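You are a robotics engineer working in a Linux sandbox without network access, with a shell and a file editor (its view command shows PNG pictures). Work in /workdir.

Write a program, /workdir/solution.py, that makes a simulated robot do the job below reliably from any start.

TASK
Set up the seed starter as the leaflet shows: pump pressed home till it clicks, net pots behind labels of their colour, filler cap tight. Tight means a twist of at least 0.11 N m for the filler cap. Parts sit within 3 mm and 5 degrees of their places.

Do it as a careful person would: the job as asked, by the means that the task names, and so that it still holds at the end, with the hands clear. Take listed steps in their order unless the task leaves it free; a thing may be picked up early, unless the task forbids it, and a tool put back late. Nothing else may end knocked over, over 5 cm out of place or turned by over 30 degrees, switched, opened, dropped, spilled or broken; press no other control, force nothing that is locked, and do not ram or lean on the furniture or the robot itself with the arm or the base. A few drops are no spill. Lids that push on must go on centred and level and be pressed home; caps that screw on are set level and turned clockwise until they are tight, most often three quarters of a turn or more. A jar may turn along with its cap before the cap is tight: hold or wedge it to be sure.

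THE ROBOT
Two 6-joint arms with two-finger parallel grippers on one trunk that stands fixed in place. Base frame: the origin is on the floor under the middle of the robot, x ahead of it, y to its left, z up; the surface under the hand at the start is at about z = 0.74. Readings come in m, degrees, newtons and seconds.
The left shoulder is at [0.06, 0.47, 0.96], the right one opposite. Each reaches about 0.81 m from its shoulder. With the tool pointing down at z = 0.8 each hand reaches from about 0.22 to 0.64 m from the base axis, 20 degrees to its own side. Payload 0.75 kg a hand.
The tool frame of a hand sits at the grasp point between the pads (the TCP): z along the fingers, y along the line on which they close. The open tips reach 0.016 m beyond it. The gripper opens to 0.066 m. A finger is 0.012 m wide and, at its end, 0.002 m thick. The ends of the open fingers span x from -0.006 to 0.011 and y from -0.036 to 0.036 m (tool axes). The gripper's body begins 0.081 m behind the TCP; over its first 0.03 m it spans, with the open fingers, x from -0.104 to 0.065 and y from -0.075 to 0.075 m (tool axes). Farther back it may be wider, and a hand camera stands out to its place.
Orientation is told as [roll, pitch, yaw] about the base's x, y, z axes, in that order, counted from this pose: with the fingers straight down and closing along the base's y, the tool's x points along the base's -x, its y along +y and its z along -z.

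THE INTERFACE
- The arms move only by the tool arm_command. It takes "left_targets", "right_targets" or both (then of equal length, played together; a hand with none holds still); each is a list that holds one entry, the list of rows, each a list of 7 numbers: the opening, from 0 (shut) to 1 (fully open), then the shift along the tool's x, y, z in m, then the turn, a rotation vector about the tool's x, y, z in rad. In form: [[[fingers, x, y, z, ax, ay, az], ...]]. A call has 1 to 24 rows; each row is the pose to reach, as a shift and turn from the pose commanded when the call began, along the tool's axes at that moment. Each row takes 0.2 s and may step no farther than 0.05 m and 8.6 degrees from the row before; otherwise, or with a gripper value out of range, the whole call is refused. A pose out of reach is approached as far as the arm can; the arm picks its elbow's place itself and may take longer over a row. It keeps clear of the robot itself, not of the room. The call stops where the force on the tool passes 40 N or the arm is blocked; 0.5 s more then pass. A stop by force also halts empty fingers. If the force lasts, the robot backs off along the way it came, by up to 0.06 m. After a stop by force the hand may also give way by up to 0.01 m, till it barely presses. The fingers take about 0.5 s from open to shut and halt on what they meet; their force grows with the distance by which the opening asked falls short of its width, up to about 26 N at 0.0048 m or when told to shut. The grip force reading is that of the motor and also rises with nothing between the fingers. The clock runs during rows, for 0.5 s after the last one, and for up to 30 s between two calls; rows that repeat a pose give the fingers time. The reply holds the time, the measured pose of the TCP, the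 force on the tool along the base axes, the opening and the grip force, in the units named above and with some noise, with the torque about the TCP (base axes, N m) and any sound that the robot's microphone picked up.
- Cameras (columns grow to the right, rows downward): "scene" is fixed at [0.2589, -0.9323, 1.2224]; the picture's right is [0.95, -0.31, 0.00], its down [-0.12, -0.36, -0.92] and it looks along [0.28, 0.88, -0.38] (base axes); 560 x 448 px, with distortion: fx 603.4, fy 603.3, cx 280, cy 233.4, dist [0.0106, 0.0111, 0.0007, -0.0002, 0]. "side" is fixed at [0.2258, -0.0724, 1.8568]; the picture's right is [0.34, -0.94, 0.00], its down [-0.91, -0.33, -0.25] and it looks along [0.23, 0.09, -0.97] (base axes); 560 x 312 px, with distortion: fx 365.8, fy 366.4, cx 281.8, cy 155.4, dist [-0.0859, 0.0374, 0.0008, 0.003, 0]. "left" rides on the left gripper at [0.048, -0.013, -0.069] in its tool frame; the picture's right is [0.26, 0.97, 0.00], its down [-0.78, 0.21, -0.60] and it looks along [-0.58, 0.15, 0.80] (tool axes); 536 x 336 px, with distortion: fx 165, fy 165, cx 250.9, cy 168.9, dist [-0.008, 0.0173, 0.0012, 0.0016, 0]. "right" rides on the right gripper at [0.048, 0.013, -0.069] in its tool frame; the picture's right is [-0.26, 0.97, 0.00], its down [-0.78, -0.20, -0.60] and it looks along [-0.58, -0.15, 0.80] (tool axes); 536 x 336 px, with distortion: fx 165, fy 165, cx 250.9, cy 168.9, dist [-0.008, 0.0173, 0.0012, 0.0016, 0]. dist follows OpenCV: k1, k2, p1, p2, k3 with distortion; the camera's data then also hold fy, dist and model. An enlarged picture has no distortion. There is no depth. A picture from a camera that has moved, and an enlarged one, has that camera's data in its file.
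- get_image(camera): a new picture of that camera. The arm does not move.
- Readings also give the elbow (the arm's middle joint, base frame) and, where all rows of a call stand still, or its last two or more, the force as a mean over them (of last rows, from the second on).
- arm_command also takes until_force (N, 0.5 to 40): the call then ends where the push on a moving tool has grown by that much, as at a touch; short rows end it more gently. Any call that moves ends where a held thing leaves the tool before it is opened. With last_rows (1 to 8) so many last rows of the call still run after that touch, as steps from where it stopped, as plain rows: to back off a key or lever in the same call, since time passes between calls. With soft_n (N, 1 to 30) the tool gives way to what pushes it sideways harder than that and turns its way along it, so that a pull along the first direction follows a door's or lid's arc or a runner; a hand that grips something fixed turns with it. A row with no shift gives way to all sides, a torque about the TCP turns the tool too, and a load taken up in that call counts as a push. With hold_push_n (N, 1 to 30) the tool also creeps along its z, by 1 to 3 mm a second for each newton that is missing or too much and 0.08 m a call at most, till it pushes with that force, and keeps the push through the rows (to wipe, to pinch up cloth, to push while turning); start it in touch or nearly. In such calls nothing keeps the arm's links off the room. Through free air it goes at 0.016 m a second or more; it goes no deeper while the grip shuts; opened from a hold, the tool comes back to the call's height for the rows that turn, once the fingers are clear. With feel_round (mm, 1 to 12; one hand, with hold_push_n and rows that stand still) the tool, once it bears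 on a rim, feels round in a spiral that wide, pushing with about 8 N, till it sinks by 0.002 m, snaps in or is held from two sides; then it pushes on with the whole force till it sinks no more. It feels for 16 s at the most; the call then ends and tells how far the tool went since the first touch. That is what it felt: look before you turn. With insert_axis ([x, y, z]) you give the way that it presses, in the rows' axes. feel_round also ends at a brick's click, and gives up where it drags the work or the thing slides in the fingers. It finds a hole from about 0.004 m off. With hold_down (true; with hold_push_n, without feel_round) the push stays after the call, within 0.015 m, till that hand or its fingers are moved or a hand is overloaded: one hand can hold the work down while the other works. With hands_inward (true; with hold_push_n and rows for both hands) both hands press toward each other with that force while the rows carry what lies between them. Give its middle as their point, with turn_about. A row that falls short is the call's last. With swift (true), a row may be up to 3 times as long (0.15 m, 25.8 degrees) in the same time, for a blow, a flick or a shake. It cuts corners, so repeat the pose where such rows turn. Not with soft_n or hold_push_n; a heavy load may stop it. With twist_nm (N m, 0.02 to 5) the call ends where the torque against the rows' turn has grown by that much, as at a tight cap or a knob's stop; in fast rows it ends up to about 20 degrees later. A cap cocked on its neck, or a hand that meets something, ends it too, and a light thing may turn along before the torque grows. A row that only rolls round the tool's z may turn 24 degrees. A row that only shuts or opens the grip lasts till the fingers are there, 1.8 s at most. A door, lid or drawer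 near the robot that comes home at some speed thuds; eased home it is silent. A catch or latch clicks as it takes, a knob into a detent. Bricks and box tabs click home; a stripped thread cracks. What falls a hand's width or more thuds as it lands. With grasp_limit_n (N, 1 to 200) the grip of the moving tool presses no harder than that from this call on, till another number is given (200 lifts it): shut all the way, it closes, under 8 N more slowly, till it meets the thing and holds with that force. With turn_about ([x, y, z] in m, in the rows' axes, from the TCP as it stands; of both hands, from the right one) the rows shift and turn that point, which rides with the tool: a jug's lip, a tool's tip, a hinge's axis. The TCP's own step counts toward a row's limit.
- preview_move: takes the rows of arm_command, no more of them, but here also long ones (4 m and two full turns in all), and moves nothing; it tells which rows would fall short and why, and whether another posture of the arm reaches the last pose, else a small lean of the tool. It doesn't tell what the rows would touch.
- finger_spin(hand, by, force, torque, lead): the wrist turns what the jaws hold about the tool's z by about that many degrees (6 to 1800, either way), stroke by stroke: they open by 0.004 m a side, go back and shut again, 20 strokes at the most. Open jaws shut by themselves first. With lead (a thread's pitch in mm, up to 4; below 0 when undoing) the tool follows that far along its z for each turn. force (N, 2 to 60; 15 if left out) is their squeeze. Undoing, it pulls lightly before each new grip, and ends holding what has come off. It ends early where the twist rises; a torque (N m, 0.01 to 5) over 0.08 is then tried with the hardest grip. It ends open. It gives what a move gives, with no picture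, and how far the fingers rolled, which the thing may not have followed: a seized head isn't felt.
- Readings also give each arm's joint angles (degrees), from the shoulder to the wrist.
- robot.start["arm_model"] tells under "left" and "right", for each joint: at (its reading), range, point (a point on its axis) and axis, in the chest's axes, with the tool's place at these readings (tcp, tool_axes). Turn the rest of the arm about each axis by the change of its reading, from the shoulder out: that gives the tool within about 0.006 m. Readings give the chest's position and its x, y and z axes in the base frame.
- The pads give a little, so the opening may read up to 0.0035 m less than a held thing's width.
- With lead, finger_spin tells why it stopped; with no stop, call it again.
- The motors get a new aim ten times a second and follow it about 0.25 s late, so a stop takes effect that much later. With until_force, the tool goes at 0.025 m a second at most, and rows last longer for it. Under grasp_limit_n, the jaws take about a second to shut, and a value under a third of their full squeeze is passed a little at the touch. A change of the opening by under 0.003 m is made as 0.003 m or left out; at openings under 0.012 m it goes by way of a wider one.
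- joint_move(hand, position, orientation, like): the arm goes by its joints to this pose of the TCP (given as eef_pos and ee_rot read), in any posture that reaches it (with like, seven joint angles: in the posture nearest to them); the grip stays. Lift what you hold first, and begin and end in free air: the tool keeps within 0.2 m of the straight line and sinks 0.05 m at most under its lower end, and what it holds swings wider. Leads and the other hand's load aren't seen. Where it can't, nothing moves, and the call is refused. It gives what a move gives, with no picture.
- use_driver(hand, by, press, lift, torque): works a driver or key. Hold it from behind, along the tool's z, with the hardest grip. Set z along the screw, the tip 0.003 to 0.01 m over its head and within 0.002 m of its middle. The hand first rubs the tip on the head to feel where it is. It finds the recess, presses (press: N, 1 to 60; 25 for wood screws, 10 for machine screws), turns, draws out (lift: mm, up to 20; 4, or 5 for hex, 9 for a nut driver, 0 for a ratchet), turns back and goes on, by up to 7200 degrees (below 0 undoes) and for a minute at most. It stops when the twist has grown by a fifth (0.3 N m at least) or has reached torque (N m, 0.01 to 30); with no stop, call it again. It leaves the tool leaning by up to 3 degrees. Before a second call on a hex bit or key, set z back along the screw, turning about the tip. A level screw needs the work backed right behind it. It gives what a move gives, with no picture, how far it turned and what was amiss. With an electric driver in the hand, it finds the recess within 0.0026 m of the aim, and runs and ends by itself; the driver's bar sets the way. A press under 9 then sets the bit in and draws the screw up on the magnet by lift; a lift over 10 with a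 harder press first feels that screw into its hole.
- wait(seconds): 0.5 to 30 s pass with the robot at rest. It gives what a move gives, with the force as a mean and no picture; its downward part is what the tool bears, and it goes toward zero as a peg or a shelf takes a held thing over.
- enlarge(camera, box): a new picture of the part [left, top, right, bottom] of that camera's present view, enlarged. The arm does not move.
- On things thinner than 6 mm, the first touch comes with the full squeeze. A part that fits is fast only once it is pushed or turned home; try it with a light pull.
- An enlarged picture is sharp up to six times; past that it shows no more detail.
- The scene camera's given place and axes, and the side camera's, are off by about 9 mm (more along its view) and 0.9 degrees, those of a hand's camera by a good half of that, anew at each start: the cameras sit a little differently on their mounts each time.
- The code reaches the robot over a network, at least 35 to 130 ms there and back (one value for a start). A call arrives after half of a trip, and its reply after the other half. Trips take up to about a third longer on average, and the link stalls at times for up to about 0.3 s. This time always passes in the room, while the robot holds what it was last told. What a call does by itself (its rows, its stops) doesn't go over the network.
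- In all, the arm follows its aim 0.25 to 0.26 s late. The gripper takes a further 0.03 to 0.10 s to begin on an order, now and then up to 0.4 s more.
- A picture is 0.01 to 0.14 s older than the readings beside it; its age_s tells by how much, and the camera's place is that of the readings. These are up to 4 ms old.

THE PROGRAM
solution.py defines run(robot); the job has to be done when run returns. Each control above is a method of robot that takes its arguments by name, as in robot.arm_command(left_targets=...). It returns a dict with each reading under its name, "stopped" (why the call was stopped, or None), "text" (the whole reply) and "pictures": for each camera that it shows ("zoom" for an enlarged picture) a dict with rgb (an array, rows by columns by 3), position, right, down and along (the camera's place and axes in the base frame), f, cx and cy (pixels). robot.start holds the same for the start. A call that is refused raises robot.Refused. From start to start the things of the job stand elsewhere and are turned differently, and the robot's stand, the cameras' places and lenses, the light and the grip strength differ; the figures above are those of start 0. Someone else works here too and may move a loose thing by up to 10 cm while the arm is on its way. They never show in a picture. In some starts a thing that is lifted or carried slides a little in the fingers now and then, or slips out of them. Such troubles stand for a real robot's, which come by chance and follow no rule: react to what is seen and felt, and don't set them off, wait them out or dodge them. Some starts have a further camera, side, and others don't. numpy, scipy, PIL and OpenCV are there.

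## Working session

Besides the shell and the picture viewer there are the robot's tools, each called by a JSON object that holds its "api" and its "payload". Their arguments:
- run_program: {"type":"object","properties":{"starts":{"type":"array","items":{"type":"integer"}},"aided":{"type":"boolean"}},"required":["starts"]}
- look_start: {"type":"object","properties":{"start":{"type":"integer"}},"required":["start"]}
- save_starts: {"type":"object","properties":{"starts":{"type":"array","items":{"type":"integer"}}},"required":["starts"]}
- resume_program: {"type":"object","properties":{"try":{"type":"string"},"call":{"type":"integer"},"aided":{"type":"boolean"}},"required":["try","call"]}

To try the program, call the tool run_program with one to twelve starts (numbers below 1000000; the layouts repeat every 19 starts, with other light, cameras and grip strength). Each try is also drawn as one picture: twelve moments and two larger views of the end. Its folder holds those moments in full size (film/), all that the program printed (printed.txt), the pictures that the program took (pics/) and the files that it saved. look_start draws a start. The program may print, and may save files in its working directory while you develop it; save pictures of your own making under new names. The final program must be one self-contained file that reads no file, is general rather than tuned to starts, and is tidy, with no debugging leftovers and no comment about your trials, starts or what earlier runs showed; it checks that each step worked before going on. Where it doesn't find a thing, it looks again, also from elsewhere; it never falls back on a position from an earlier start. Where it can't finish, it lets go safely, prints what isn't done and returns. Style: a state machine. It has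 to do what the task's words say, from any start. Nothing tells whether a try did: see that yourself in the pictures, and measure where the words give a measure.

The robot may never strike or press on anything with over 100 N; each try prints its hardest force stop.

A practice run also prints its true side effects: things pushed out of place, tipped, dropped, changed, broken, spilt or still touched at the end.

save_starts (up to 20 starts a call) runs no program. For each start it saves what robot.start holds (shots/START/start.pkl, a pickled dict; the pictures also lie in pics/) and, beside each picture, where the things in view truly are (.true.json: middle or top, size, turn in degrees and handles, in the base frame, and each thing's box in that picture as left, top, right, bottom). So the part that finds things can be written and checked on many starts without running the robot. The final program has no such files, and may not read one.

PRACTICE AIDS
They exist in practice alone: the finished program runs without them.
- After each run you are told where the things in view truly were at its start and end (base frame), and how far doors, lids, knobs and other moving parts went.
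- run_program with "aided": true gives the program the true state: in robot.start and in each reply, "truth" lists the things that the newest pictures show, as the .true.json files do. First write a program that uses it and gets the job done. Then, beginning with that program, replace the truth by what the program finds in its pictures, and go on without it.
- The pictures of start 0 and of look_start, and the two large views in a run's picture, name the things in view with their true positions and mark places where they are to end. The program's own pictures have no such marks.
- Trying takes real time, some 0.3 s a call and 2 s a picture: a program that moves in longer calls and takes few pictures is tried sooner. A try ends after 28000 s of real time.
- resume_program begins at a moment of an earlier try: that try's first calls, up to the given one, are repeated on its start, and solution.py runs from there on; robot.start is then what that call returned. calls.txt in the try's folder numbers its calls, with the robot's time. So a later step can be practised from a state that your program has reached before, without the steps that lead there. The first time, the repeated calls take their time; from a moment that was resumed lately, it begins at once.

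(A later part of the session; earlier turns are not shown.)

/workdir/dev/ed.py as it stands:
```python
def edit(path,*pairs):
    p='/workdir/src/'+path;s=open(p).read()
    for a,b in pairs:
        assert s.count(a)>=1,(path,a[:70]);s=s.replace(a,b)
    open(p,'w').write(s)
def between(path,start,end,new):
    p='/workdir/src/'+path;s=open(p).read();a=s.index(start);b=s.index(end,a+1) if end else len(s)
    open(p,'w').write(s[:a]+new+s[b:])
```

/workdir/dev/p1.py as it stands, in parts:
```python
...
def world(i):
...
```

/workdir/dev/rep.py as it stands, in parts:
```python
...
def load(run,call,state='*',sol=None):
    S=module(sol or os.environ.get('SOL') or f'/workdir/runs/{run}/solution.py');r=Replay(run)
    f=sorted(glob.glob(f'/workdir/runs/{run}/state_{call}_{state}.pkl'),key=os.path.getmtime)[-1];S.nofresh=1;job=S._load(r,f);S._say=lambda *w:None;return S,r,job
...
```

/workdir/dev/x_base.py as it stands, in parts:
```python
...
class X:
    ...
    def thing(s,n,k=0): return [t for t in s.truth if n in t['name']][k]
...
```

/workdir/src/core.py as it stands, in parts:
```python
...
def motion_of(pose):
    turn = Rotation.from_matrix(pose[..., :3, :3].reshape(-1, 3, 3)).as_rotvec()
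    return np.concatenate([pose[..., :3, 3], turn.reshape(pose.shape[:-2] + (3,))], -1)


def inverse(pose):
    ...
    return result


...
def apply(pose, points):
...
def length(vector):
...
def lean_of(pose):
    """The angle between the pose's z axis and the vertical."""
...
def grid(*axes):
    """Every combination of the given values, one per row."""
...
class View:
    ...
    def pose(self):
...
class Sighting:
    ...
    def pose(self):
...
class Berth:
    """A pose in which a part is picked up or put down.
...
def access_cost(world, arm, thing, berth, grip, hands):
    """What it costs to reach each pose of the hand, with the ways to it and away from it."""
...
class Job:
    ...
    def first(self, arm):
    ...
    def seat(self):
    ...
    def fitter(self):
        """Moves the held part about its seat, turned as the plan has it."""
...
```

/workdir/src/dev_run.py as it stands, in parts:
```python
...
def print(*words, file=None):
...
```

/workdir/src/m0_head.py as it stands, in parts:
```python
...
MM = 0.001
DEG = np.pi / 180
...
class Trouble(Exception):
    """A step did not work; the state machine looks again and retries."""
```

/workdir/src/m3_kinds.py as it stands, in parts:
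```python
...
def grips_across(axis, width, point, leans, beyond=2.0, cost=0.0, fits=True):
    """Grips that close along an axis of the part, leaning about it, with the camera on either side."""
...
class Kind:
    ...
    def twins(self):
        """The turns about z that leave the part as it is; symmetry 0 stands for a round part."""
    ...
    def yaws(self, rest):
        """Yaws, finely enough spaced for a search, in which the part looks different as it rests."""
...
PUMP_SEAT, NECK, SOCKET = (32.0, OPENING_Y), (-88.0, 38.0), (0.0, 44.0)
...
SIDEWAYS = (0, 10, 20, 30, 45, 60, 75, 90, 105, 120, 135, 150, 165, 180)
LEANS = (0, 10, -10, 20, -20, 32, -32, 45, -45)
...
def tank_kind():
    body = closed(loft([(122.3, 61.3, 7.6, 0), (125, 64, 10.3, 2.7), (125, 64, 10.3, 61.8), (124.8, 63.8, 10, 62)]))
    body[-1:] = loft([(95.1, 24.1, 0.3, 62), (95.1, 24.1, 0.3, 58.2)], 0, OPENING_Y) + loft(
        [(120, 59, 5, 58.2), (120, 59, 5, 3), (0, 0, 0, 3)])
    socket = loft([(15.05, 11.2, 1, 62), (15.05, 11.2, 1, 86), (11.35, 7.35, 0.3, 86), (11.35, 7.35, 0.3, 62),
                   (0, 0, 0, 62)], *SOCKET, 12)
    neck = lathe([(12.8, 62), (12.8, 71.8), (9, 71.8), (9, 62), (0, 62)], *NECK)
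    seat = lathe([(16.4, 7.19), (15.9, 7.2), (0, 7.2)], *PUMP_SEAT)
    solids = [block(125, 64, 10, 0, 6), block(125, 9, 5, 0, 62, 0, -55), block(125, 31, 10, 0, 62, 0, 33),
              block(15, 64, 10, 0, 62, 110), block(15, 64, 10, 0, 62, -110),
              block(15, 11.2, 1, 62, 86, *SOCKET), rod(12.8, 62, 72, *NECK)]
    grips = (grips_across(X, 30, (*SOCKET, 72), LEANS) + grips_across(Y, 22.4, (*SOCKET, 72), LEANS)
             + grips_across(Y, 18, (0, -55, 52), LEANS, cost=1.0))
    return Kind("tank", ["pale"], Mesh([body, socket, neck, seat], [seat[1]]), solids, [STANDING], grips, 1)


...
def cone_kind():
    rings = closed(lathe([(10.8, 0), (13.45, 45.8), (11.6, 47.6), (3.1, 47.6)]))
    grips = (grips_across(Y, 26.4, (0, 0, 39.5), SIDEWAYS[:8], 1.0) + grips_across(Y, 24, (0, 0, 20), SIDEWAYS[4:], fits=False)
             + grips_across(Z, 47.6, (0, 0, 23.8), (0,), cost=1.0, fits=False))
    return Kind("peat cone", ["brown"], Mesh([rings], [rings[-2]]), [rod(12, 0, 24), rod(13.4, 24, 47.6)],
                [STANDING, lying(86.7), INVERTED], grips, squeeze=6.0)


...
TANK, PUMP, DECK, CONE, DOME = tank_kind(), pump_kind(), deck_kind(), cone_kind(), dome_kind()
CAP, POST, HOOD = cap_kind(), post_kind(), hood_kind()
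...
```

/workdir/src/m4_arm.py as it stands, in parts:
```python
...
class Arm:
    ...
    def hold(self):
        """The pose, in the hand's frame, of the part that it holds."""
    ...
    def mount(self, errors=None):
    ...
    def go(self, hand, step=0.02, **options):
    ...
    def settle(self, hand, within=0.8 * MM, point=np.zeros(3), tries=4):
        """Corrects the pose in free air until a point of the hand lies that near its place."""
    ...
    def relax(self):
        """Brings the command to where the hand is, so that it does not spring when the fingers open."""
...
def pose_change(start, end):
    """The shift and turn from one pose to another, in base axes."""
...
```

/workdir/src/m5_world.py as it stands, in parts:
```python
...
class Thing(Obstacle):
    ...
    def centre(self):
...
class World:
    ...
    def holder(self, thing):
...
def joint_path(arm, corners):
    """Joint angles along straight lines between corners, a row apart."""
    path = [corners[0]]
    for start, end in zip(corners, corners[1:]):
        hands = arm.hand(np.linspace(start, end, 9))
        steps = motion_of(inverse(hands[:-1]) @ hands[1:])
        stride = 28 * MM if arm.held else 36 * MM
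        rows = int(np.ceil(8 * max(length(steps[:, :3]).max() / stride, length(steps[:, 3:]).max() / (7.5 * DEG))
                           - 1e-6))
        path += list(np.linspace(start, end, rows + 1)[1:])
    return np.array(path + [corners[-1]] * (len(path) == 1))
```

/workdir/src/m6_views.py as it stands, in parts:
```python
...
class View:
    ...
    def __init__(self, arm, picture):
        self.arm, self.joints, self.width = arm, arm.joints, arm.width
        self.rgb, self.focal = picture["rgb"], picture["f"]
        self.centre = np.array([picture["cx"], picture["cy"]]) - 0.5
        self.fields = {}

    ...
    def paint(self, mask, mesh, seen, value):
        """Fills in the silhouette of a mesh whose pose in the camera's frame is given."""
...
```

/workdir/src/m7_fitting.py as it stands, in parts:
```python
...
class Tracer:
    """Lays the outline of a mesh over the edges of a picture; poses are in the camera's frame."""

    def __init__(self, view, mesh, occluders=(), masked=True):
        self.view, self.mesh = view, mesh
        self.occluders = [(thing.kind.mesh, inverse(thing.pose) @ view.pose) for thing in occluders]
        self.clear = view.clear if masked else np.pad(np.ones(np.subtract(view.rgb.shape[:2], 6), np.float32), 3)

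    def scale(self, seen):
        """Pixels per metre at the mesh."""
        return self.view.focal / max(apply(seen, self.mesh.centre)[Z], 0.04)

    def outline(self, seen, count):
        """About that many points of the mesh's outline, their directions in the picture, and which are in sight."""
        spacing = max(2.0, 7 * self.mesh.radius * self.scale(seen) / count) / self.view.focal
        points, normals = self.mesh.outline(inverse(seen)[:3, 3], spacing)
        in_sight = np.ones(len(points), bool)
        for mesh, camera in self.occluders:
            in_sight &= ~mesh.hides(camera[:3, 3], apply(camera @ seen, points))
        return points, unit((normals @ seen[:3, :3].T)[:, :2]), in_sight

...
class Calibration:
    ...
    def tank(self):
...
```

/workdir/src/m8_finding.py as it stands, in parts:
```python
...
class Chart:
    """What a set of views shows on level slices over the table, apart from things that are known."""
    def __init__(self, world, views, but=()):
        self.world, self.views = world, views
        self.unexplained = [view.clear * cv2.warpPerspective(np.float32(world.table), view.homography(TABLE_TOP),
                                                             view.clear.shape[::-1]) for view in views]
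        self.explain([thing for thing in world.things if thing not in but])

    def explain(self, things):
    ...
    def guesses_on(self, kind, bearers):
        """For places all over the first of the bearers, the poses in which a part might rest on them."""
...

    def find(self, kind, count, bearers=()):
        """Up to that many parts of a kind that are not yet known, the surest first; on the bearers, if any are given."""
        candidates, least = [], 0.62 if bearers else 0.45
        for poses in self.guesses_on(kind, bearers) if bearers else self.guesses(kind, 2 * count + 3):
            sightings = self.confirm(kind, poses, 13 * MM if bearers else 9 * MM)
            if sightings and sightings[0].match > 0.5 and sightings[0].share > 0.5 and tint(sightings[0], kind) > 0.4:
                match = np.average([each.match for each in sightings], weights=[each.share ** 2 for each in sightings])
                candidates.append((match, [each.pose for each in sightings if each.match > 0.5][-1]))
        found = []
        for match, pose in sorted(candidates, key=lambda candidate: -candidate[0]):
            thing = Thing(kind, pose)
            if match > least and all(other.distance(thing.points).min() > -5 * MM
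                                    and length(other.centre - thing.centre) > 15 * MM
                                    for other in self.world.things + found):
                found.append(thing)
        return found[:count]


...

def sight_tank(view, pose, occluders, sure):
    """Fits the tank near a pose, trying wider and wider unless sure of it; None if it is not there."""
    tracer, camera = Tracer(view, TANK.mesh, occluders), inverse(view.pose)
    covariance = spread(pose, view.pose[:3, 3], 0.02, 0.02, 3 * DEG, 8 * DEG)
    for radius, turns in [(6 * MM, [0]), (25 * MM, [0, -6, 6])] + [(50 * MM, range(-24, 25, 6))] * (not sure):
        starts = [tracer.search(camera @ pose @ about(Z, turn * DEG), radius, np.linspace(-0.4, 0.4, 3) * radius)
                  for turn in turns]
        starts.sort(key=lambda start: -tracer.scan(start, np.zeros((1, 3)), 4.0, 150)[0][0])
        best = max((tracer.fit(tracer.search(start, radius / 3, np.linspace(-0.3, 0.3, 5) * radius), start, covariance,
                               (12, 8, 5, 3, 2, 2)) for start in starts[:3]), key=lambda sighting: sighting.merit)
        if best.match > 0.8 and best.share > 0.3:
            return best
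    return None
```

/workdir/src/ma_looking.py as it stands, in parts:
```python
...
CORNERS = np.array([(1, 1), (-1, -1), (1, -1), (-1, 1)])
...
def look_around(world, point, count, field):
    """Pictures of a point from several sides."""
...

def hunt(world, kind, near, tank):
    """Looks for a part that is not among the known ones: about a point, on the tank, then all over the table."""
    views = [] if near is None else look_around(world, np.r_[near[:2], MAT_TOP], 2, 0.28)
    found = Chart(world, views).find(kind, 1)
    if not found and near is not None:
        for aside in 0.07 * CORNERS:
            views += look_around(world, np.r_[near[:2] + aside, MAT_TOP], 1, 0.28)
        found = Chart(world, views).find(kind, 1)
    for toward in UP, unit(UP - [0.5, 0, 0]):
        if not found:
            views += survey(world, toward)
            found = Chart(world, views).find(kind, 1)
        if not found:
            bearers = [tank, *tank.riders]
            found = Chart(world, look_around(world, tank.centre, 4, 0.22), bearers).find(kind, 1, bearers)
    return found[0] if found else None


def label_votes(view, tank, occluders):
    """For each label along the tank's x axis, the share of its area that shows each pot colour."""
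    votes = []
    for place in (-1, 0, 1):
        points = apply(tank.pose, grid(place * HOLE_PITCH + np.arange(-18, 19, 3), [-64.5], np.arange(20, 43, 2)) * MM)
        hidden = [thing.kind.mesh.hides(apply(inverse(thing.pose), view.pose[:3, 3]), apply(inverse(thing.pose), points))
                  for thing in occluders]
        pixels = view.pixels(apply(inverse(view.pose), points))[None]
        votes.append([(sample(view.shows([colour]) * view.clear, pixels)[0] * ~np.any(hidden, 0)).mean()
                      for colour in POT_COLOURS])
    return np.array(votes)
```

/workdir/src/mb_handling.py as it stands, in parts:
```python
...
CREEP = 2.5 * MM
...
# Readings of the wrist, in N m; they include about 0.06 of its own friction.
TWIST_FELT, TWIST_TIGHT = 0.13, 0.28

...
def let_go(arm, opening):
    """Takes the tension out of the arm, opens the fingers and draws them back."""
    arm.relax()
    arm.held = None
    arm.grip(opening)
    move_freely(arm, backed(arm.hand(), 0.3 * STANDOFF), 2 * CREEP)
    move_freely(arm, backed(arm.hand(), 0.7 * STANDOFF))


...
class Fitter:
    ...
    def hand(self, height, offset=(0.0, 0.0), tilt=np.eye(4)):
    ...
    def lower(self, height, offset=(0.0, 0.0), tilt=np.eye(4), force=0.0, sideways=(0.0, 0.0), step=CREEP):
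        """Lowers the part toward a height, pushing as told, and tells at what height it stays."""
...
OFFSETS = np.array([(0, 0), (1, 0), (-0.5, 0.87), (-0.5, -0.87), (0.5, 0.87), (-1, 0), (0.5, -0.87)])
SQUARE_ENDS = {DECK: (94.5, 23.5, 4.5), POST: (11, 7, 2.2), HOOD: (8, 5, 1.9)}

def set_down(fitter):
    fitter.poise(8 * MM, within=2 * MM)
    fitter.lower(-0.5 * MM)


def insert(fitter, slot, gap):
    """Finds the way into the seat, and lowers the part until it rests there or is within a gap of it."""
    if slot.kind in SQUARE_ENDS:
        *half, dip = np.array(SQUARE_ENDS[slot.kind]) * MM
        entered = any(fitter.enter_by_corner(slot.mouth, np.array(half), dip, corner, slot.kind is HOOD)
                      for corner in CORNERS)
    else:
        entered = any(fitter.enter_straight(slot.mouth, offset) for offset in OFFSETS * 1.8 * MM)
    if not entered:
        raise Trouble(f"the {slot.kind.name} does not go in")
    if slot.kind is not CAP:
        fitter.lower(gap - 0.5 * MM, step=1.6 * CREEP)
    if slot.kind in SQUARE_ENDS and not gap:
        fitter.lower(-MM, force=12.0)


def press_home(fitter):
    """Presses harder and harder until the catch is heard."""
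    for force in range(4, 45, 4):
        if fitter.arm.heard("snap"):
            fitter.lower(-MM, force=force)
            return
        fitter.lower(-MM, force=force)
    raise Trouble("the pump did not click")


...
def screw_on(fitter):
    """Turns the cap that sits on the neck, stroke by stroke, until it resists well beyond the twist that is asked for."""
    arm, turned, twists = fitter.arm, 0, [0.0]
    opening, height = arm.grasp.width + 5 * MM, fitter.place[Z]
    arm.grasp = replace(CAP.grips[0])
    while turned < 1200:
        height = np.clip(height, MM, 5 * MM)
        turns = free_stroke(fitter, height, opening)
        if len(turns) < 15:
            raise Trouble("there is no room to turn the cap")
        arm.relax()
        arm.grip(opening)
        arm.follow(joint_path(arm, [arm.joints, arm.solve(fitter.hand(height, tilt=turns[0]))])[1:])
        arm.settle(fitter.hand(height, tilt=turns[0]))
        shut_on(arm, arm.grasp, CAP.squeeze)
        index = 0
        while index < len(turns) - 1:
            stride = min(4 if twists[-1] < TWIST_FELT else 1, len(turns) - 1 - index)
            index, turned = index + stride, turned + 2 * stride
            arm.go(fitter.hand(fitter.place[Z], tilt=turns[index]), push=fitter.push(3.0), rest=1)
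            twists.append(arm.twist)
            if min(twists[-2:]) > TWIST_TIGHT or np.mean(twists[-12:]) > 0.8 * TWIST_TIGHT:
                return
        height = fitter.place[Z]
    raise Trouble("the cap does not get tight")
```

```bash
cd /workdir; for s in 19 26 27 33; do echo == $s; awk '/^#/{p=($3=="check")} p' runs/021_start$s/trace.txt | grep -v "^#" | sed 's/  */ /g; s/sight //; s/net pot//' | cut -c1-120 | head -34; done
```

```text
== 19
 #225 pump m0.70 s0.93 t1.00 [-0.7 -0.1 0.9] [ 0.1 -0.6 -0.2]
 TRUE water pump [ 31.6 -21.6 31. ] yaw -33 tilt 0 | believed [ 32.1 -22.7 31.4]
 #260 deck m0.91 s0.75 t1.00 [-0.6 0.6 0.1] [ 0.2 -0. 0.1]
 TRUE grow deck [ -1.4 -22. 64. ] yaw -180 tilt 0 | believed [ -0.6 -22.5 64.3]
 #289 green  m0.92 s0.73 t0.98 [ 0.3 0.9 -1.7] [0.9 1.3 0.6]
 TRUE green  [-64.4 -20.9 63. ] yaw 134 tilt 0 | believed [-64.6 -21.7 61.3]
 #317 purple  m0.88 s0.93 t0.98 [ 0.4 -0.6 -0.4] [ 2.8 -1.9 -0.3]
 TRUE purple  [ 0.6 -22. 63. ] yaw -75 tilt 0 | believed [ 0.6 -21.6 62.6]
 #340 orange  m0.94 s0.86 t0.86 [ 0.5 -0.6 -0. ] [2. 0.5 0.1]
 TRUE orange  [ 64.6 -21.1 63. ] yaw 58 tilt 0 | believed [ 64.3 -21.5 63. ]
 #363 peat cone m0.91 s0.64 t0.70 [-0.1 0. -0.1] [ 1.1 -1.6 0.4]
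 TRUE peat cone [-64.4 -21.9 68. ] yaw -106 tilt 0 | believed [-63.7 -22.1 67.7]
 #391 peat cone m0.92 s0.76 t0.82 [-0.2 -3.1 0.4] [-0.8 0.5 -0.4]
 #398 peat cone m0.92 s0.76 t0.82 [-0.2 -3.1 0.4] [-0.8 0.5 -0.4]
 #398 peat cone m0.91 s0.88 t0.92 [ 0.2 -0. 0.3] [-0.1 -0. -0.1]
 #398 peat cone m0.93 s0.85 t0.90 [-0.1 0.3 -0.1] [ 0.5 -0.3 0.1]
 TROUBLE check: the peat cone is not seen in its place
 TRUE peat cone [ 2.6 -22. 68. ] yaw -158 tilt 0 | believed [ 2.5 -22.1 77.9]
 TROUBLE check: 'NoneType' object has no attribute 'arm'
Traceback (most recent call last):
 File "solution.py", line 1898, in step
 self.state = getattr(self, self.state)()
 ~~~~~~~~~~~~~~~~~~~~~~~~~^^
 File "solution.py", line 2177, in check
 part, arm = self.part, self.move.arm
 ^^^^^^^^^^^^^
AttributeError: 'NoneType' object has no attribute 'arm'

 TRUE peat cone [ 2.6 -22. 68. ] yaw -158 tilt 0 | believed [ 2.3 -21.8 68.6]
 TROUBLE check: 'NoneType' object has no attribute 'arm'
Traceback (most recent call last):
 File "solution.py", line 1898, in step
 self.state = getattr(self, self.state)()
 ~~~~~~~~~~~~~~~~~~~~~~~~~^^
== 26
 #189 pump m0.79 s0.89 t0.99 [0.6 0.4 0.9] [ 0. -0.5 -0.8]
 TRUE water pump [ 31.3 -21.6 31. ] yaw -16 tilt 0 | believed [ 32.3 -22.7 31.4]
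 #221 deck m0.81 s0.79 t1.00 [-0.1 0.6 -2.1] [1.1 0.4 0.3]
 TRUE grow deck [ -0.9 -21.1 64. ] yaw -180 tilt 0 | believed [ 0.6 -21.9 62.1]
 #249 green  m0.85 s0.80 t0.83 [-0. 0.7 0.1] [ 0.8 0.6 -0.3]
 TRUE green  [-63.6 -21.4 63. ] yaw -167 tilt 0 | believed [-63.1 -22.1 63.1]
 #273 purple  m0.86 s0.91 t0.98 [ 2.2 -0.1 0.2] [ 0.4 -4. -0.5]
 TRUE purple  [ -1.2 -23.1 63. ] yaw 90 tilt 0 | believed [ -0.4 -24.2 63.2]
 #301 orange  m0.96 s1.00 t0.98 [ 0.7 -0.8 -0.5] [0.3 0.8 0.2]
 TRUE orange  [ 62.4 -22.9 63. ] yaw -73 tilt 0 | believed [ 62.8 -22.6 62.5]
 #329 peat cone m0.85 s0.63 t0.54 [0.1 0.5 0.3] [1.3 0. 0.1]
 TRUE peat cone [-63.6 -21.4 68. ] yaw 7 tilt 0 | believed [-63.2 -22.1 68.1]
 #357 peat cone m0.81 s0.55 t0.48 [ 0.2 -0.4 0.3] [0.1 0.4 0.5]
 TRUE peat cone [ -0.9 -21.1 68. ] yaw -61 tilt 0 | believed [ -0.4 -22.2 68.1]
 #386 peat cone m0.84 s0.58 t0.48 [ 0.5 -1.6 -0.3] [ 0.1 1. -0.1]
 TRUE peat cone [ 62.4 -22.9 68. ] yaw -13 tilt 0 | believed [ 62.1 -22.3 67.5]
 #412 dome m0.94 s1.00 t0.99 [-0.5 -0.8 -0.6] [-0.1 0.4 0.3]
 TRUE sprouting dome [-64.4 -20.2 92. ] yaw -62 tilt 0 | believed [-64.5 -21.4 90.6]
 #436 dome m0.92 s1.00 t1.00 [ 0.9 -0.8 -1.1] [ 0.4 -0. -0. ]
 TRUE sprouting dome [ -1.1 -22.1 92. ] yaw 123 tilt 0 | believed [ -0.9 -22.8 90.2]
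 #464 dome m0.90 s1.00 t0.72 [ 0.8 1.3 -1. ] [ 0.4 -0.4 -0.2]
 TRUE sprouting dome [ 64.5 -22.2 92. ] yaw 163 tilt 0 | believed [ 64.9 -23. 90.3]
 #672 filler cap m0.00 s0.00 t0.00 [0. 0. 0.] [ 0. -0. 0.]
 #678 filler cap m0.00 s0.00 t0.00 [0. 0. 0.] [ 0. -0. 0.]
 #678 filler cap m0.80 s0.93 t1.00 [-0.3 0.2 -0.7] [ 1.9 -2. 0.2]
 #678 filler cap m0.82 s0.91 t1.00 [ 0.3 -0.8 -0. ] [-1.5 0.1 0.5]
 TRUE filler cap [-87.5 38.6 70. ] yaw 166 tilt 0 | believed [-88.5 38.1 69.3]
 #713 lamp post m0.77 s0.84 t1.00 [ 1. 0.2 -0.4] [0.4 0.2 0. ]
 TRUE lamp post [ 0. 43.4 133. ] yaw -180 tilt 0 | believed [ 0.1 43. 132.6]
 #750 lamp hood m0.82 s0.69 t1.00 [0.7 0. 1. ] [0. 0.5 0. ]
 TRUE lamp hood [ 0.7 -2.1 189. ] yaw 0 tilt 4 | believed [ -0. -2.7 190.1]
== 27
 #224 pump m0.73 s0.86 t1.00 [-0.1 -0.2 0.9] [ 0.1 -0. -0.1]
 TRUE water pump [ 31.6 -21.6 31. ] yaw 168 tilt 0 | believed [ 31.8 -21.9 31.4]
 #258 deck m0.83 s0.84 t1.00 [ 0.3 -0.9 -1.2] [-0.7 -0.5 -0.3]
 TRUE grow deck [ -0.4 -22. 64. ] yaw -180 tilt 0 | believed [ -0.9 -22.3 63.1]
 #285 green  m0.91 s0.79 t0.81 [ 0.4 -0.9 -0.4] [0.4 0.5 0.3]
 TRUE green  [-64.4 -22.9 63. ] yaw 98 tilt 0 | believed [-64.6 -22.4 62.6]
 #313 purple  m0.88 s0.88 t0.99 [ 0.3 -0.3 -2.3] [-2.2 -0.9 -0.5]
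 TRUE purple  [ -0.4 -22. 63. ] yaw -112 tilt 0 | believed [ -0.3 -22.3 60.7]
 #340 orange  m0.96 s0.84 t0.81 [-0.7 0.6 -0.4] [0.8 1. 0.3]
 TRUE orange  [ 63.6 -21.1 63. ] yaw 53 tilt 0 | believed [ 64.3 -21.3 62.6]
 #367 peat cone m0.87 s0.58 t0.50 [-0. 0.5 0.3] [ 0.4 0.4 -1.3]
 TRUE peat cone [-63.4 -21.9 68. ] yaw 58 tilt 0 | believed [-63.2 -22. 68.1]
 #394 peat cone m0.86 s0.65 t0.59 [-0.3 -0.1 0.1] [ 1.2 0.8 -0.5]
 TRUE peat cone [ -0.4 -22. 68. ] yaw 167 tilt 0 | believed [ -0.1 -21.6 67.9]
 #424 peat cone m0.89 s0.66 t0.65 [1. 0.1 0.4] [-0.3 0.2 1.1]
 TRUE peat cone [ 63.6 -23.1 68. ] yaw -144 tilt 0 | believed [ 63.8 -23. 68.2]
 #454 dome m0.88 s1.00 t0.92 [ 0.5 -0.2 -1. ] [-0.2 0.2 0.4]
 TRUE sprouting dome [-64.4 -22.9 92. ] yaw 176 tilt 0 | believed [-63.9 -22.5 90.3]
 #482 dome m0.94 s1.00 t1.00 [-1.6 -0. -1.2] [ 0.4 0.1 -0.8]
 TRUE sprouting dome [ -0.3 -20. 92. ] yaw 169 tilt 0 | believed [ -0. -20.4 90.1]
 #510 dome m0.80 s1.00 t0.85 [ 1.5 1.6 -0.9] [ 0.4 0.2 -0.9]
 TRUE sprouting dome [ 65.6 -23.1 92. ] yaw -177 tilt 0 | believed [ 65.3 -23.6 90.4]
 #714 filler cap m0.84 s0.73 t0.99 [-0.1 0.7 -2.8] [ 0.2 -0.7 -0.4]
 #714 filler cap m0.83 s0.80 t0.99 [-0. -1.1 1. ] [-0.4 -0.8 -0. ]
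 TRUE filler cap [-88.3 38.5 70. ] yaw 54 tilt 0 | believed [-88.4 38.1 68.2]
 #748 lamp post m0.84 s0.83 t1.00 [ 0.6 -0.1 -0.7] [ 0.1 0.2 -0.3]
 TRUE lamp post [ -0.2 44. 133. ] yaw -180 tilt 0 | believed [ -0.2 43.4 132.3]
 #786 lamp hood m0.82 s0.76 t1.00 [ 0.3 -0.8 0.8] [0.4 0.4 0. ]
 TRUE lamp hood [ -0. -2. 189.] yaw 0 tilt 4 | believed [ -0.8 -2.2 189.9]
== 33
 #214 pump m0.67 s0.92 t0.99 [-0. -0.2 0.8] [0.1 0.1 0.4]
 TRUE water pump [ 32.2 -22.3 31. ] yaw 166 tilt 0 | believed [ 31.8 -22. 31.3]
 #247 deck m0.83 s0.81 t0.99 [-0.1 -0.9 0.5] [ 0.1 0.2 -0.4]
 TRUE grow deck [ -0.8 -23.1 64. ] yaw -180 tilt 0 | believed [ -0.9 -22. 64.7]
 #275 green  m0.85 s0.84 t0.92 [-0.5 0.1 -0.4] [ 1.1 0.6 -0.2]
 TRUE green  [-62.9 -22.3 63. ] yaw -35 tilt 0 | believed [-63.6 -21.5 62.6]
 #307 purple  m0.93 s0.66 t1.00 [ 0.2 0.9 -2.8] [-1. -1.3 -0.4]
 #314 purple  m0.93 s0.66 t1.00 [ 0.2 0.9 -2.8] [-1. -1.3 -0.4]
 #314 purple  m0.91 s0.88 t1.00 [ 0.1 -0.9 -0. ] [-0.2 0. 0.2]
 #314 purple  m0.94 s0.73 t1.00 [-0.5 -1. -0.7] [ 0.3 -0.1 0.4]
 TROUBLE check: the purple  is not seen in its place
 TRUE purple  [ 1.2 -22. 63. ] yaw -49 tilt 0 | believed [ 0.2 -21.4 65.9]
 #362 purple  m0.94 s0.66 t1.00 [ 0.1 1.4 -3.3] [-0.4 -1.2 -0.2]
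 #369 purple  m0.94 s0.66 t1.00 [ 0.1 1.4 -3.3] [-0.4 -1.2 -0.2]
 #369 purple  m0.94 s0.83 t1.00 [ 0.2 -0.7 -0.2] [-0.1 -0.1 0.6]
 #369 purple  m0.94 s0.72 t1.00 [-0.2 -1.3 -0.4] [0.2 0.1 0.1]
 TROUBLE check: the purple  is not seen in its place
 TRUE purple  [ 0.2 -22. 63. ] yaw 99 tilt 0 | believed [ -0.9 -22.9 70.7]
```

```bash
cd /workdir; for s in 19 26 27; do echo == $s; awk '/^#/{p=(($3=="fit"||$3=="check"||$3=="carry")&&($4=="peat"||$4=="dome"))} p' runs/021_start$s/trace.txt | grep -E "lower|TRUE|carry|grasp" | sed 's/  */ /g; s/sight //; s/net pot//;s/yaw.*believed/b/' | cut -c1-80 | tr '\n' '|' | sed 's/#/\n#/g' | grep TRUE | cut -c1-330; done
```

```text
== 19
#350 t538 carry peat cone left lean 45 w26 cost 6.3| grasp True [ 0.2 -0. -0.3] [0.3 0.4 0.4] w 25.6| lower to 34.0 -> [ 0.2 -0.1 34.5] [0.1, -1.2, 1.7] | lower to 9.5 -> [ 0.3 -1. 10.6] [-0.7, 0.1, 1.7] | TRUE peat cone [-64.4 -21.9 68. ] b [-63.7 -22.1 67.7]|
#373 t572 carry peat cone left lean 0 w26 cost 4.8| grasp True [-0.1 -0. 0.1] [ 0.1 -0.5 -0.1] w 25.6| lower to 34.0 -> [-0.3 -1.8 36.7] [0.3, 0.3, 0.3] | lower to 7.5 -> [-2.2 -2.1 10.2] [-0.3, -0.7, 1.8] | TRUE peat cone [ 2.6 -22. 68. ] b [ 2.5 -22.1 77.9]| TRUE peat cone [ 2.6 -22. 68. ] b [ 2.3 -21.8 68.6]| TRUE peat cone [
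== 26
#312 t465 carry peat cone left lean 19 w26 cost 6.3| grasp True [-0.1 0. 0.1] [-0. -0.5 -0. ] w 26.0| lower to 34.0 -> [ 2.2 0.7 28.7] [-1.7, 4.5, 0.9] | lower to 9.5 -> [-0.9 -0.5 8. ] [-0.9, -0.7, 0.5] | TRUE peat cone [-63.6 -21.4 68. ] b [-63.2 -22.1 68.1]|
#341 t506 carry peat cone right lean 30 w26 cost 5.3| grasp True [ 0. -0.1 -0.1] [ 0.5 -0.8 0.5] w 25.7| lower to 34.0 -> [ 0.5 -0.2 34. ] [-0.4, 0.1, 2.1] | lower to 7.5 -> [ 0.1 -0.4 7.2] [-0.1, 1.1, 2.0] | TRUE peat cone [ -0.9 -21.1 68. ] b [ -0.4 -22.2 68.1]|
#371 t548 carry peat cone left lean 60 w26 cost 7.7| grasp True [ 0.1 -0.1 -0.1] [-0.1 -0. 0.1] w 25.5| lower to 34.0 -> [-0.6 -0.3 34.4] [0.5, 0.2, 1.2] | lower to 11.5 -> [-0.5 -0.6 10. ] [-2.2, 1.6, 0.5] | TRUE peat cone [ 62.4 -22.9 68. ] b [ 62.1 -22.3 67.5]|
#397 t586 carry dome right lean 0 w48 cost 0.8| grasp True [-0.1 -0.1 0.1] [-0.3 0.7 -0. ] w 46.0| lower to 12.0 -> [ 0.5 -0.3 11.8] [0.9, 0.5, 1.0] | lower to -0.5 -> [ 0.5 -0.5 0.3] [0.9, -0.3, 1.5] | TRUE sprouting dome [-64.4 -20.2 92. ] b [-64.5 -21.4 90.6]|
#422 t617 carry dome right lean 10 w48 cost 1.2| grasp True [-0.1 0. 0.1] [ 0.1 0.2 -0.2] w 45.0| lower to 12.0 -> [ 0.3 0.9 13.2] [2.6, 0.8, 1.1] | lower to -0.5 -> [0.8 0.4 1. ] [0.8, 0.0, 1.0] | TRUE sprouting dome [ -1.1 -22.1 92. ] b [ -0.9 -22.8 90.2]|
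#446 t649 carry dome right lean 22 w48 cost 1.6| grasp True [-0.9 -0. 0.4] [ 0.2 -2.8 -0.2] w 45.0| lower to 12.0 -> [-0.6 0.7 13.1] [0.6, 0.6, 0.6] | lower to -0.5 -> [-0.7 0.9 0.6] [0.6, 1.5, 0.9] | TRUE sprouting dome [ 64.5 -22.2 92. ] b [ 64.9 -23. 90.3]|
== 27
#350 t520 carry peat cone left lean 20 w26 cost 5.5| grasp True [ 0.1 -0.1 -0.1] [ 0.2 0.1 -0.1] w 26.1| lower to 34.0 -> [-0.5 -0.3 35.9] [0.3, 0.1, 0.6] | lower to 7.5 -> [-0.4 -0.2 9.8] [-0.1, -1.0, 1.2] | TRUE peat cone [-63.4 -21.9 68. ] b [-63.2 -22. 68.1]|
#377 t556 carry peat cone left lean 9 w26 cost 5.0| grasp True [-0. -0. 0.] [-0. 0.1 -0.2] w 25.8| lower to 34.0 -> [-1.2 0.6 35.5] [0.3, -0.4, 0.6] | lower to 7.5 -> [-1. 0.2 7.6] [1.0, -1.2, 0.7] | TRUE peat cone [ -0.4 -22. 68. ] b [ -0.1 -21.6 67.9]|
#406 t594 carry peat cone left lean 9 w26 cost 6.1| grasp True [-0.3 -0. 0.3] [ 0.3 -0.4 -0. ] w 25.8| lower to 34.0 -> [ 0.8 0.2 33.8] [-0.1, 0.7, 1.3] | lower to 9.5 -> [ 0.3 -0.5 9.8] [0.7, -0.4, 1.5] | TRUE peat cone [ 63.6 -23.1 68. ] b [ 63.8 -23. 68.2]|
#436 t636 carry dome right lean 0 w48 cost 0.8| grasp True [-0.1 -0.1 0.1] [-0.3 0.4 -0.2] w 46.1| lower to 12.0 -> [-0.7 1.1 12. ] [0.1, 0.2, 1.7] | lower to -0.5 -> [-0.4 -0.3 -1.5] [0.5, -0.1, 0.9] | TRUE sprouting dome [-64.4 -22.9 92. ] b [-63.9 -22.5 90.3]|
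#464 t672 carry dome right lean 9 w48 cost 0.8| grasp True [0. 0. 0.] [ 0.1 0.5 -0.1] w 45.8| lower to 12.0 -> [-0.9 -0.3 12.8] [-0.9, -1.0, 1.4] | lower to -0.5 -> [-0.1 -1.3 0.3] [-0.9, -1.6, 1.3] | TRUE sprouting dome [ -0.3 -20. 92. ] b [ -0. -20.4 90.1]|
#493 t711 carry dome right lean 10 w48 cost 1.3| grasp True [ 0.2 0. -0.1] [-0. -0.8 -0.2] w 45.2| lower to 12.0 -> [ 0.4 0.4 11.2] [0.4, 0.4, 1.7] | lower to -0.5 -> [-0.3 0.5 -0.9] [0.3, 0.5, 0.6] | TRUE sprouting dome [ 65.6 -23.1 92. ] b [ 65.3 -23.6 90.4]|
```

```bash
cd /workdir/dev; cat > v3.py <<'E'
import pickle,sys,numpy as np
for run in sys.argv[1:]:
    L=pickle.load(open(f'/workdir/runs/{run}/log.pkl','rb'))
    out=[];yaws=[]
    for i,c in enumerate(L['calls']):
        if c[3]=='secure filler cap' and c[0]=='arm_command':
            s='left' if 'left_targets' in c[1] else 'right';k=c[2]
            if c[1][s+'_targets'][0][0][0]==0: out.append('%d'%round(100*k[s+'_ft_torque'][2]))
            else: out.append('|')
            t=[t for t in k.get('truth') or [] if t['name']=='filler cap']
            if t: yaws.append((t[0]['yaw'],t[0]['centre'][2]))
    y=np.unwrap(np.radians([a for a,b in yaws]))
    print(run,' '.join(out).replace('| ','|'),'turned',np.degrees(y[-1]-y[0]).round() if len(y) else None,yaws[:1],yaws[-1:])
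E
python3 v3.py 021_start26 021_start27; grep -c . ../runs/021_start26/calls.txt; cat ../runs/021_start26/printed.txt | tail -3 | cut -c1-200; python3 - <<'E'
import pickle
for s in (26,27):
    L=pickle.load(open(f'/workdir/runs/021_start{s}/log.pkl','rb'));C=L['calls']
    print('cpu',C[-1][4]-C[0][4],'calls',len(C),'pics',sum(c[0]=='enlarge' for c in C),'waits',sum(c[0]=='wait' for c in C))
E
```

```text
021_start26 -1 ||||-3 7 9 10 4 5 7 3 4 8 6 7 7 4 |||3 11 6 9 8 8 9 8 9 7 8 9 7 6 |||||-1 6 7 7 9 6 12 9 9 2 5 7 10 -1 |||||-4 8 7 11 5 7 4 7 7 3 9 7 4 -2 |||||2 7 8 3 8 7 6 5 6 7 6 12 8 3 ||||||-6 4 9 5 4 7 9 6 16 15 11 21 19 23 27 22 26 21 27 26 28 8 ||||-7 24 0 ||||||| turned -555.0 [(99.0, 0.815)] [(-96.0, 0.81)]
021_start27 3 |||||2 7 6 5 8 5 10 7 10 7 11 5 5 12 -3 |||||-3 9 9 9 7 7 10 3 5 10 11 4 5 5 -2 |||||1 11 10 8 11 6 12 9 6 5 13 7 9 6 -1 ||||||-5 6 8 9 7 5 6 6 7 5 7 4 2 8 -2 ||||3 7 6 9 8 9 4 9 8 10 1 7 8 6 -3 ||||-6 7 8 7 8 11 9 13 15 17 18 20 19 23 25 20 29 23 30 28 40 2 ||||||| turned -562.0 [(-13.0, 0.815)] [(145.0, 0.81)]
765
cpu 57.002569376000004 calls 765 pics 129 waits 111
cpu 54.721467759999996 calls 801 pics 129 waits 112
```

```bash
cd /workdir/dev; cat p1.py; cat ../tmp/fake.py | head -60
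```

```text
from data import *
from core import MM,DEG
import time,fake
KIND={'seed starter tank':C.TANK,'grow deck':C.DECK,'green net pot':C.POTS['green'],'purple net pot':C.POTS['purple'],'orange net pot':C.POTS['orange'],'peat cone':C.CONE,'sprouting dome':C.DOME,'lamp post':C.POST,'lamp hood':C.HOOD,'water pump':C.PUMP,'filler cap':C.CAP}
def world(i):
    r=fake.Fake(i,C);arms=[C.Arm(r,s) for s in('left','right')];w=C.World(arms);w.fixtures.remove(C.UNSURVEYED)
    for a in arms:a.joints=np.array([0,-25,105,0,85,0])*DEG
    m=[t for t in truth(i) if 'mat' in t['name']][0];w.mat=C.Obstacle([C.block(150,390,0,700,748)],C.planar(*m['centre'][:2],0,0));w.fixtures.append(w.mat)
    w.fixtures.append(C.Obstacle([C.block(100,220,0,0,330,100)],C.shift([m['centre'][0]+.18,m['centre'][1],.74])@C.about(1,12*DEG)))
    for t in truth(i):
        if t['name'] in KIND:
            k=KIND[t['name']];rest=k.rests[1 if t['tilt']>45 else 0]
            w.things.append(C.Thing(k,w.settled(k,C.planar(*t['centre'][:2],.748,t['yaw']*DEG)@rest)))
    return w
def lean(h): return round(180-np.degrees(C.lean_of(h)))
def carry(w,th,goals,keep=()):
    s=''
    for _ in range(4):
        m=None
        for extra in([],C.free_berths(w,th,keep,0 if keep else np.inf)):
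            if goals or extra: m=C.plan_move(w,th,[C.Berth(th.pose)]+goals+extra)
            if m and m.cost<C.REGRASP_COST+3: break
        if not m: return s+'NONE'
        m.arm.held,m.arm.grasp=th,m.grip;s+='%s%d'%(m.arm.side[0],lean(m.pose@m.grip.pose))
        m2=C.plan_move(w,th,[C.Berth(th.pose)]+goals+(extra if m.cost>C.REGRASP_COST+3 or keep else []));m.arm.held=None
        s+='>%d(%.0f)'%(lean(m2.pose@m2.grip.pose),m.cost);th.pose=m2.pose
        if np.isfinite(m2.berth.toll): return s
    return s+'LOOP'
if __name__=='__main__':
  print({k.name:len(k.grips) for k in KIND.values()})
  for i in [int(a) for a in sys.argv[1:]] or range(19):
    t0=time.time();w=world(i);tank=[t for t in w.things if t.kind is C.TANK][0];out=[]
    for _ in range(8):
        r=C.plan_tank_way(w,tank)
        if r is None: out.append('NOWAY');break
        way,bl=r
        if bl: out.append('park '+bl[0].kind.name[-4:]+':'+carry(w,bl[0],[],[C.Obstacle([C.block(135,74,10,0,62)],p) for p in way[::2]]));continue
        r=C.plan_pull(w,tank,way)
        if r is None: out.append('NOPULL');break
        m,n=r;out.append('pull %s%d w%d n%d'%(m.arm.side[0],lean(tank.pose@m.grip.pose),m.grip.width*1e3,n));tank.pose=way[n-1]
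        if n==len(way):break
    done=[]
    for sl in C.leaflet_slots(C.POT_COLOURS):
        th=[t for t in w.things if t.kind is sl.kind and t not in done][0];done.append(th)
        out.append(sl.kind.name[-4:].strip()+':'+carry(w,th,[C.Berth(tank.pose@sl.pose,sl.rise,3*MM,0,True)]));th.pose=tank.pose@sl.pose
    print(i,'%.0fs'%(time.time()-t0),' '.join(out))
import pickle,sys,numpy as np
sys.path.insert(0,'/workdir/src');sys.path.insert(0,'/workdir/tmp')
from scipy.spatial.transform import Rotation
class Fake:
    """kinematic stand-in"""
    class Refused(Exception): pass
    def __init__(s,i,C):
        s.C=C;s.start=pickle.load(open(f'/workdir/shots/{i}/start.pkl','rb'));s.r={k:v for k,v in s.start.items() if k!='pictures'};s.t=0
        from tr import truth
        s.start['truth']=truth(i);s.cmd={};s.n=0
    def set(s,h,T):
        C=s.C;s.cmd[h]=T;sh=C.shift([.06,.47 if h=='left' else -.47,.96]);q=C.joints_for(C.inverse(sh)@T)
        q=q+C.GIVE*C.weight_torques(q);T=sh@C.link_frames(q)[-1]
        sg=np.array([-1,1,1,-1,1,-1]) if h=='left' else 1
        s.r=dict(s.r);s.r[h+'_joint angles']=np.insert(np.degrees(q)*sg,2,0).round(1).tolist();s.r[h+'_eef_pos']=T[:3,3].round(4).tolist()
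        s.r[h+'_ee_rot']=Rotation.from_matrix((T@C.TOOL_DOWN)[:3,:3]).as_euler('xyz',degrees=True).round(1).tolist();s.r['time']=s.t;s.r['stopped']=None;s.r['text']=''
    def joint_move(s,hand,position,orientation,like=None):
        T=s.C.shift(position);T[:3,:3]=Rotation.from_euler('xyz',orientation,degrees=True).as_matrix();s.t+=1;s.set(hand,T@s.C.TOOL_DOWN);return s.r
    def arm_command(s,**k):
        for h in('left','right'):
            if h+'_targets' in k:
                rows=np.array(k[h+'_targets'][0]);s.t+=.5+.2*len(rows);s.n+=1;s.set(h,s.cmd[h]@s.C.rigid(rows[-1,1:]));s.r[h+'_gripper_width']=rows[-1,0]*.066
        return s.r
    def wait(s,seconds): s.t+=seconds;return s.r
    def enlarge(s,camera,box):
        s.t+=.5;p=dict(s.start['pictures'][camera]);return dict(pictures=dict(zoom=p))
```

```bash
cd /workdir/dev; cat > v4.py <<'E'
import rep,numpy as np
S,r,job=rep.load('021_start33',386,'plan')
w=job.world;p=job.part
print([ (t.kind.name,t.centre.round(3)) for t in w.things if t.kind is p.kind], (S.inverse(job.seat())@p.pose).round(3))
b=S.Berth(p.pose,job.slot.rise,4e-3)
for arm in w.arms:
  for g in p.kind.grips[:6]:
    hands=p.pose@p.kind.twins@g.pose
    print(arm.side,round(180-np.degrees(S.lean_of(hands[0]))),S.access_cost(w,arm,p,b,g,hands).min())
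E
python3 v4.py; grep -A12 "^#360 " ../runs/021_start33/trace.txt | cut -c1-130 | head -40
```

```text
[('purple net pot', array([0.32, 0.01, 0.8 ]))] [[ 1.   -0.03 -0.06  0.  ]
 [ 0.03  1.    0.   -0.  ]
 [ 0.06 -0.01  1.   -0.  ]
 [ 0.    0.    0.    1.  ]]
left 4 inf
left 4 inf
left 6 inf
left 6 inf
left 16 inf
left 16 inf
right 4 inf
right 4 inf
right 6 inf
right 6 inf
right 16 inf
right 16 inf
#360 t514 check purple net pot 
     sight #362 purple net pot m0.94 s0.66 t1.00 [ 0.1  1.4 -3.3] [-0.4 -1.2 -0.2]
     sight #369 purple net pot m0.94 s0.66 t1.00 [ 0.1  1.4 -3.3] [-0.4 -1.2 -0.2]
     sight #369 purple net pot m0.94 s0.83 t1.00 [ 0.2 -0.7 -0.2] [-0.1 -0.1  0.6]
     sight #369 purple net pot m0.94 s0.72 t1.00 [-0.2 -1.3 -0.4] [0.2 0.1 0.1]
  TROUBLE check: the purple net pot is not seen in its place
     TRUE purple net pot [  0.2 -22.   63. ] yaw 99 tilt 0 | believed [ -0.9 -22.9  70.7]
#369 t526 recover purple net pot 
#369 t526 search purple net pot 
     sight #379 purple net pot m0.94 s0.72 t1.00 [-0.7  0.1 -4.4] [3.3 0.7 1.5]
     sight #379 purple net pot m0.93 s0.70 t1.00 [0.7 0.1 0.3] [-0.1 -1.1  0.2]
     sight #379 purple net pot m0.92 s0.76 t1.00 [0.  0.2 0.7] [ 0.3 -0.1  0.3]
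     sight #386 purple net pot m0.94 s0.79 t1.00 [-0.2 -0.6 -3.1] [ 0.8 -0.3  0.6]
```

```bash
cd /workdir/dev
cat > e1.py <<'E'
from ed import *
edit('m0_head.py',('''    """A step did not work; the state machine looks again and retries."""''','''    """A step did not work; the state machine surveys the table anew and retries."""


class Misfit(Trouble):
    """A part did not go into its place as it should, though everything is where it is believed to be."""'''))
edit('m3_kinds.py',
('''    grips = (grips_across(X, 30, (*SOCKET, 72), LEANS) + grips_across(Y, 22.4, (*SOCKET, 72), LEANS)
             + grips_across(Y, 18, (0, -55, 52), LEANS, cost=1.0))
''','''    leans = (*LEANS, 58, -58)
    grips = grips_across(X, 30, (*SOCKET, 72), leans) + grips_across(Y, 22.4, (*SOCKET, 72), leans)
    for x in (0, -55, 55):
        grips += grips_across(Y, 18, (x, -55, 52), leans, cost=1.0 + abs(x) / 40)
    for x, y in grid([-110, 110], [-34, -10]):
        grips += grips_across(X, 30, (x, y, 56), (45, -45, 58, -58), cost=3.0)
'''),
('''    grips = (grips_across(Y, 26.4, (0, 0, 39.5), SIDEWAYS[:8], 1.0) + grips_across(Y, 24, (0, 0, 20), SIDEWAYS[4:], fits=False)
''','''    grips = (grips_across(Y, 26.4, (0, 0, 39.5), SIDEWAYS[:8], 1.0) + grips_across(Y, 26.7, (0, 0, 44), (0,), 1.0, 6.0)
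             + grips_across(Y, 24, (0, 0, 20), SIDEWAYS[4:], fits=False)
'''))
edit('m5_world.py',
('''        steps = motion_of(inverse(hands[:-1]) @ hands[1:])
        stride = 28 * MM if arm.held else 36 * MM
        rows = int(np.ceil(8 * max(length(steps[:, :3]).max() / stride, length(steps[:, 3:]).max() / (7.5 * DEG))
                           - 1e-6))
        path += list(np.linspace(start, end, rows + 1)[1:])
''','''        steps = pose_change(hands[:-1], hands[1:])
        rows = np.max([length(steps[:, :3]) / (28 * MM if arm.held else 36 * MM), -steps[:, Z] / (15 * MM),
                       length(steps[:, 3:]) / (7.5 * DEG)])
        path += list(np.linspace(start, end, int(np.ceil(8 * rows - 1e-6)) + 1)[1:])
'''),
('''    """Joint angles along straight lines between corners, a row apart."""''','''    """Joint angles along straight lines between corners, a row apart; slower downward, where a hit would be hard."""'''))
edit('m6_views.py',
('''        self.rgb, self.focal = picture["rgb"], picture["f"]
''','''        self.load = [(arm.held.kind.mesh, inverse(arm.mount()) @ arm.hold)] if arm.held else []
        self.rgb, self.focal = picture["rgb"], picture["f"]
'''))
edit('m7_fitting.py',
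('''    """Lays the outline of a mesh over the edges of a picture; poses are in the camera's frame."""

    def __init__(self, view, mesh, occluders=(), masked=True):
        self.view, self.mesh = view, mesh
        self.occluders = [(thing.kind.mesh, inverse(thing.pose) @ view.pose) for thing in occluders]
''','''    """Lays the outline of a mesh over the edges of a picture; poses are in the camera's frame.

    Parts of the outline may be hidden by things that stay where they are, and by the riders
    of the thing that the mesh stands for, which move with it.
    """

    def __init__(self, view, mesh, occluders=(), masked=True, thing=None):
        self.view, self.mesh = view, mesh
        riders = thing.riders if thing else []
        self.riders = [(rider.kind.mesh, inverse(rider.pose) @ thing.pose) for rider in riders]
        self.occluders = [(other.kind.mesh, inverse(other.pose) @ view.pose) for other in occluders if other not in riders]
'''),
('''        for mesh, camera in self.occluders:
''','''        for mesh, camera in self.occluders + [(mesh, place @ inverse(seen)) for mesh, place in self.riders]:
'''))
edit('m8_finding.py',
('''        self.explain([thing for thing in world.things if thing not in but])
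''','''        for view, unexplained in zip(views, self.unexplained):
            for mesh, seen in view.load:
                view.paint(unexplained, mesh, seen, 0)
        self.explain([thing for thing in world.things if thing not in but and not world.holder(thing)])
'''),
('''    def find(self, kind, count, bearers=()):
        """Up to that many parts of a kind that are not yet known, the surest first; on the bearers, if any are given."""
        candidates, least = [], 0.62 if bearers else 0.45
        for poses in self.guesses_on(kind, bearers) if bearers else self.guesses(kind, 2 * count + 3):
''','''    def find(self, kind, count, hints=(), bearers=()):
        """Up to that many parts of a kind that are not yet known, the surest first; on the bearers, if any are given."""
        candidates, least = [], 0.62 if bearers else 0.45
        guesses = self.guesses_on(kind, bearers) if bearers else self.guesses(kind, 2 * count + 3)
        for poses in [*guesses, *([hint] for hint in hints)]:
'''),
('''def sight_tank(view, pose, occluders, sure):
    """Fits the tank near a pose, trying wider and wider unless sure of it; None if it is not there."""
    tracer, camera = Tracer(view, TANK.mesh, occluders), inverse(view.pose)
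''','''def sight_tank(view, tank, pose, occluders, sure):
    """Fits the tank near a pose, trying wider and wider unless sure of it; None if it is not there."""
    tracer, camera = Tracer(view, TANK.mesh, occluders, thing=tank), inverse(view.pose)
'''))
between('ma_looking.py','def hunt(','def label_votes','''def hunt(world, kind, tank):
    """Looks closely on and around the tank for a part that the surveys have not shown."""
    bearers = [tank, *tank.riders]
    views = look_around(world, tank.centre, 4, 0.22)
    found = Chart(world, views, bearers).find(kind, 1, bearers=bearers)
    for aside in CORNERS * [0.12, 0.08]:
        if not found:
            views += look_around(world, apply(tank.pose, np.r_[aside, 0]), 2, 0.26)
            found = Chart(world, views).find(kind, 1)
    return found[0] if found else None


''')
edit('mb_handling.py',
('''    """Takes the tension out of the arm, opens the fingers and draws them back."""
    arm.relax()
''','''    """Opens the fingers and draws them back."""
'''),
('''    fitter.lower(-0.5 * MM)
''','''    fitter.lower(-0.5 * MM)
    fitter.arm.relax()
'''),
('''        raise Trouble(f"the {slot.kind.name} does not go in")
    if slot.kind is not CAP:
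        fitter.lower(gap - 0.5 * MM, step=1.6 * CREEP)
''','''        raise Misfit(f"the {slot.kind.name} does not go in")
    if slot.kind in ROOMY:
        fitter.lower(gap + 2 * MM, step=1.6 * CREEP)
        fitter.arm.settle(fitter.hand(gap + MM), 0.6 * MM, fitter.arm.hold[:3, 3], 6)
    elif slot.kind is not CAP:
        fitter.lower(gap - 0.5 * MM, step=1.6 * CREEP)
'''),
('''SQUARE_ENDS = {''','''# These have so much play in their seats that they have to be centred before they are let go.
ROOMY = (CONE, DOME)
# Half the sides of the end that enters, and how far one corner of it dips first.
SQUARE_ENDS = {'''),
('raise Trouble("the pump did not click")','raise Misfit("the pump did not click")'),
('raise Trouble("the cap does not get tight")','raise Misfit("the cap does not get tight")'),
('TWIST_FELT, TWIST_TIGHT = 0.13, 0.28','TWIST_FELT, TWIST_TIGHT = 0.13, 0.29'))
E
python3 e1.py
```

```text
(no output)
```

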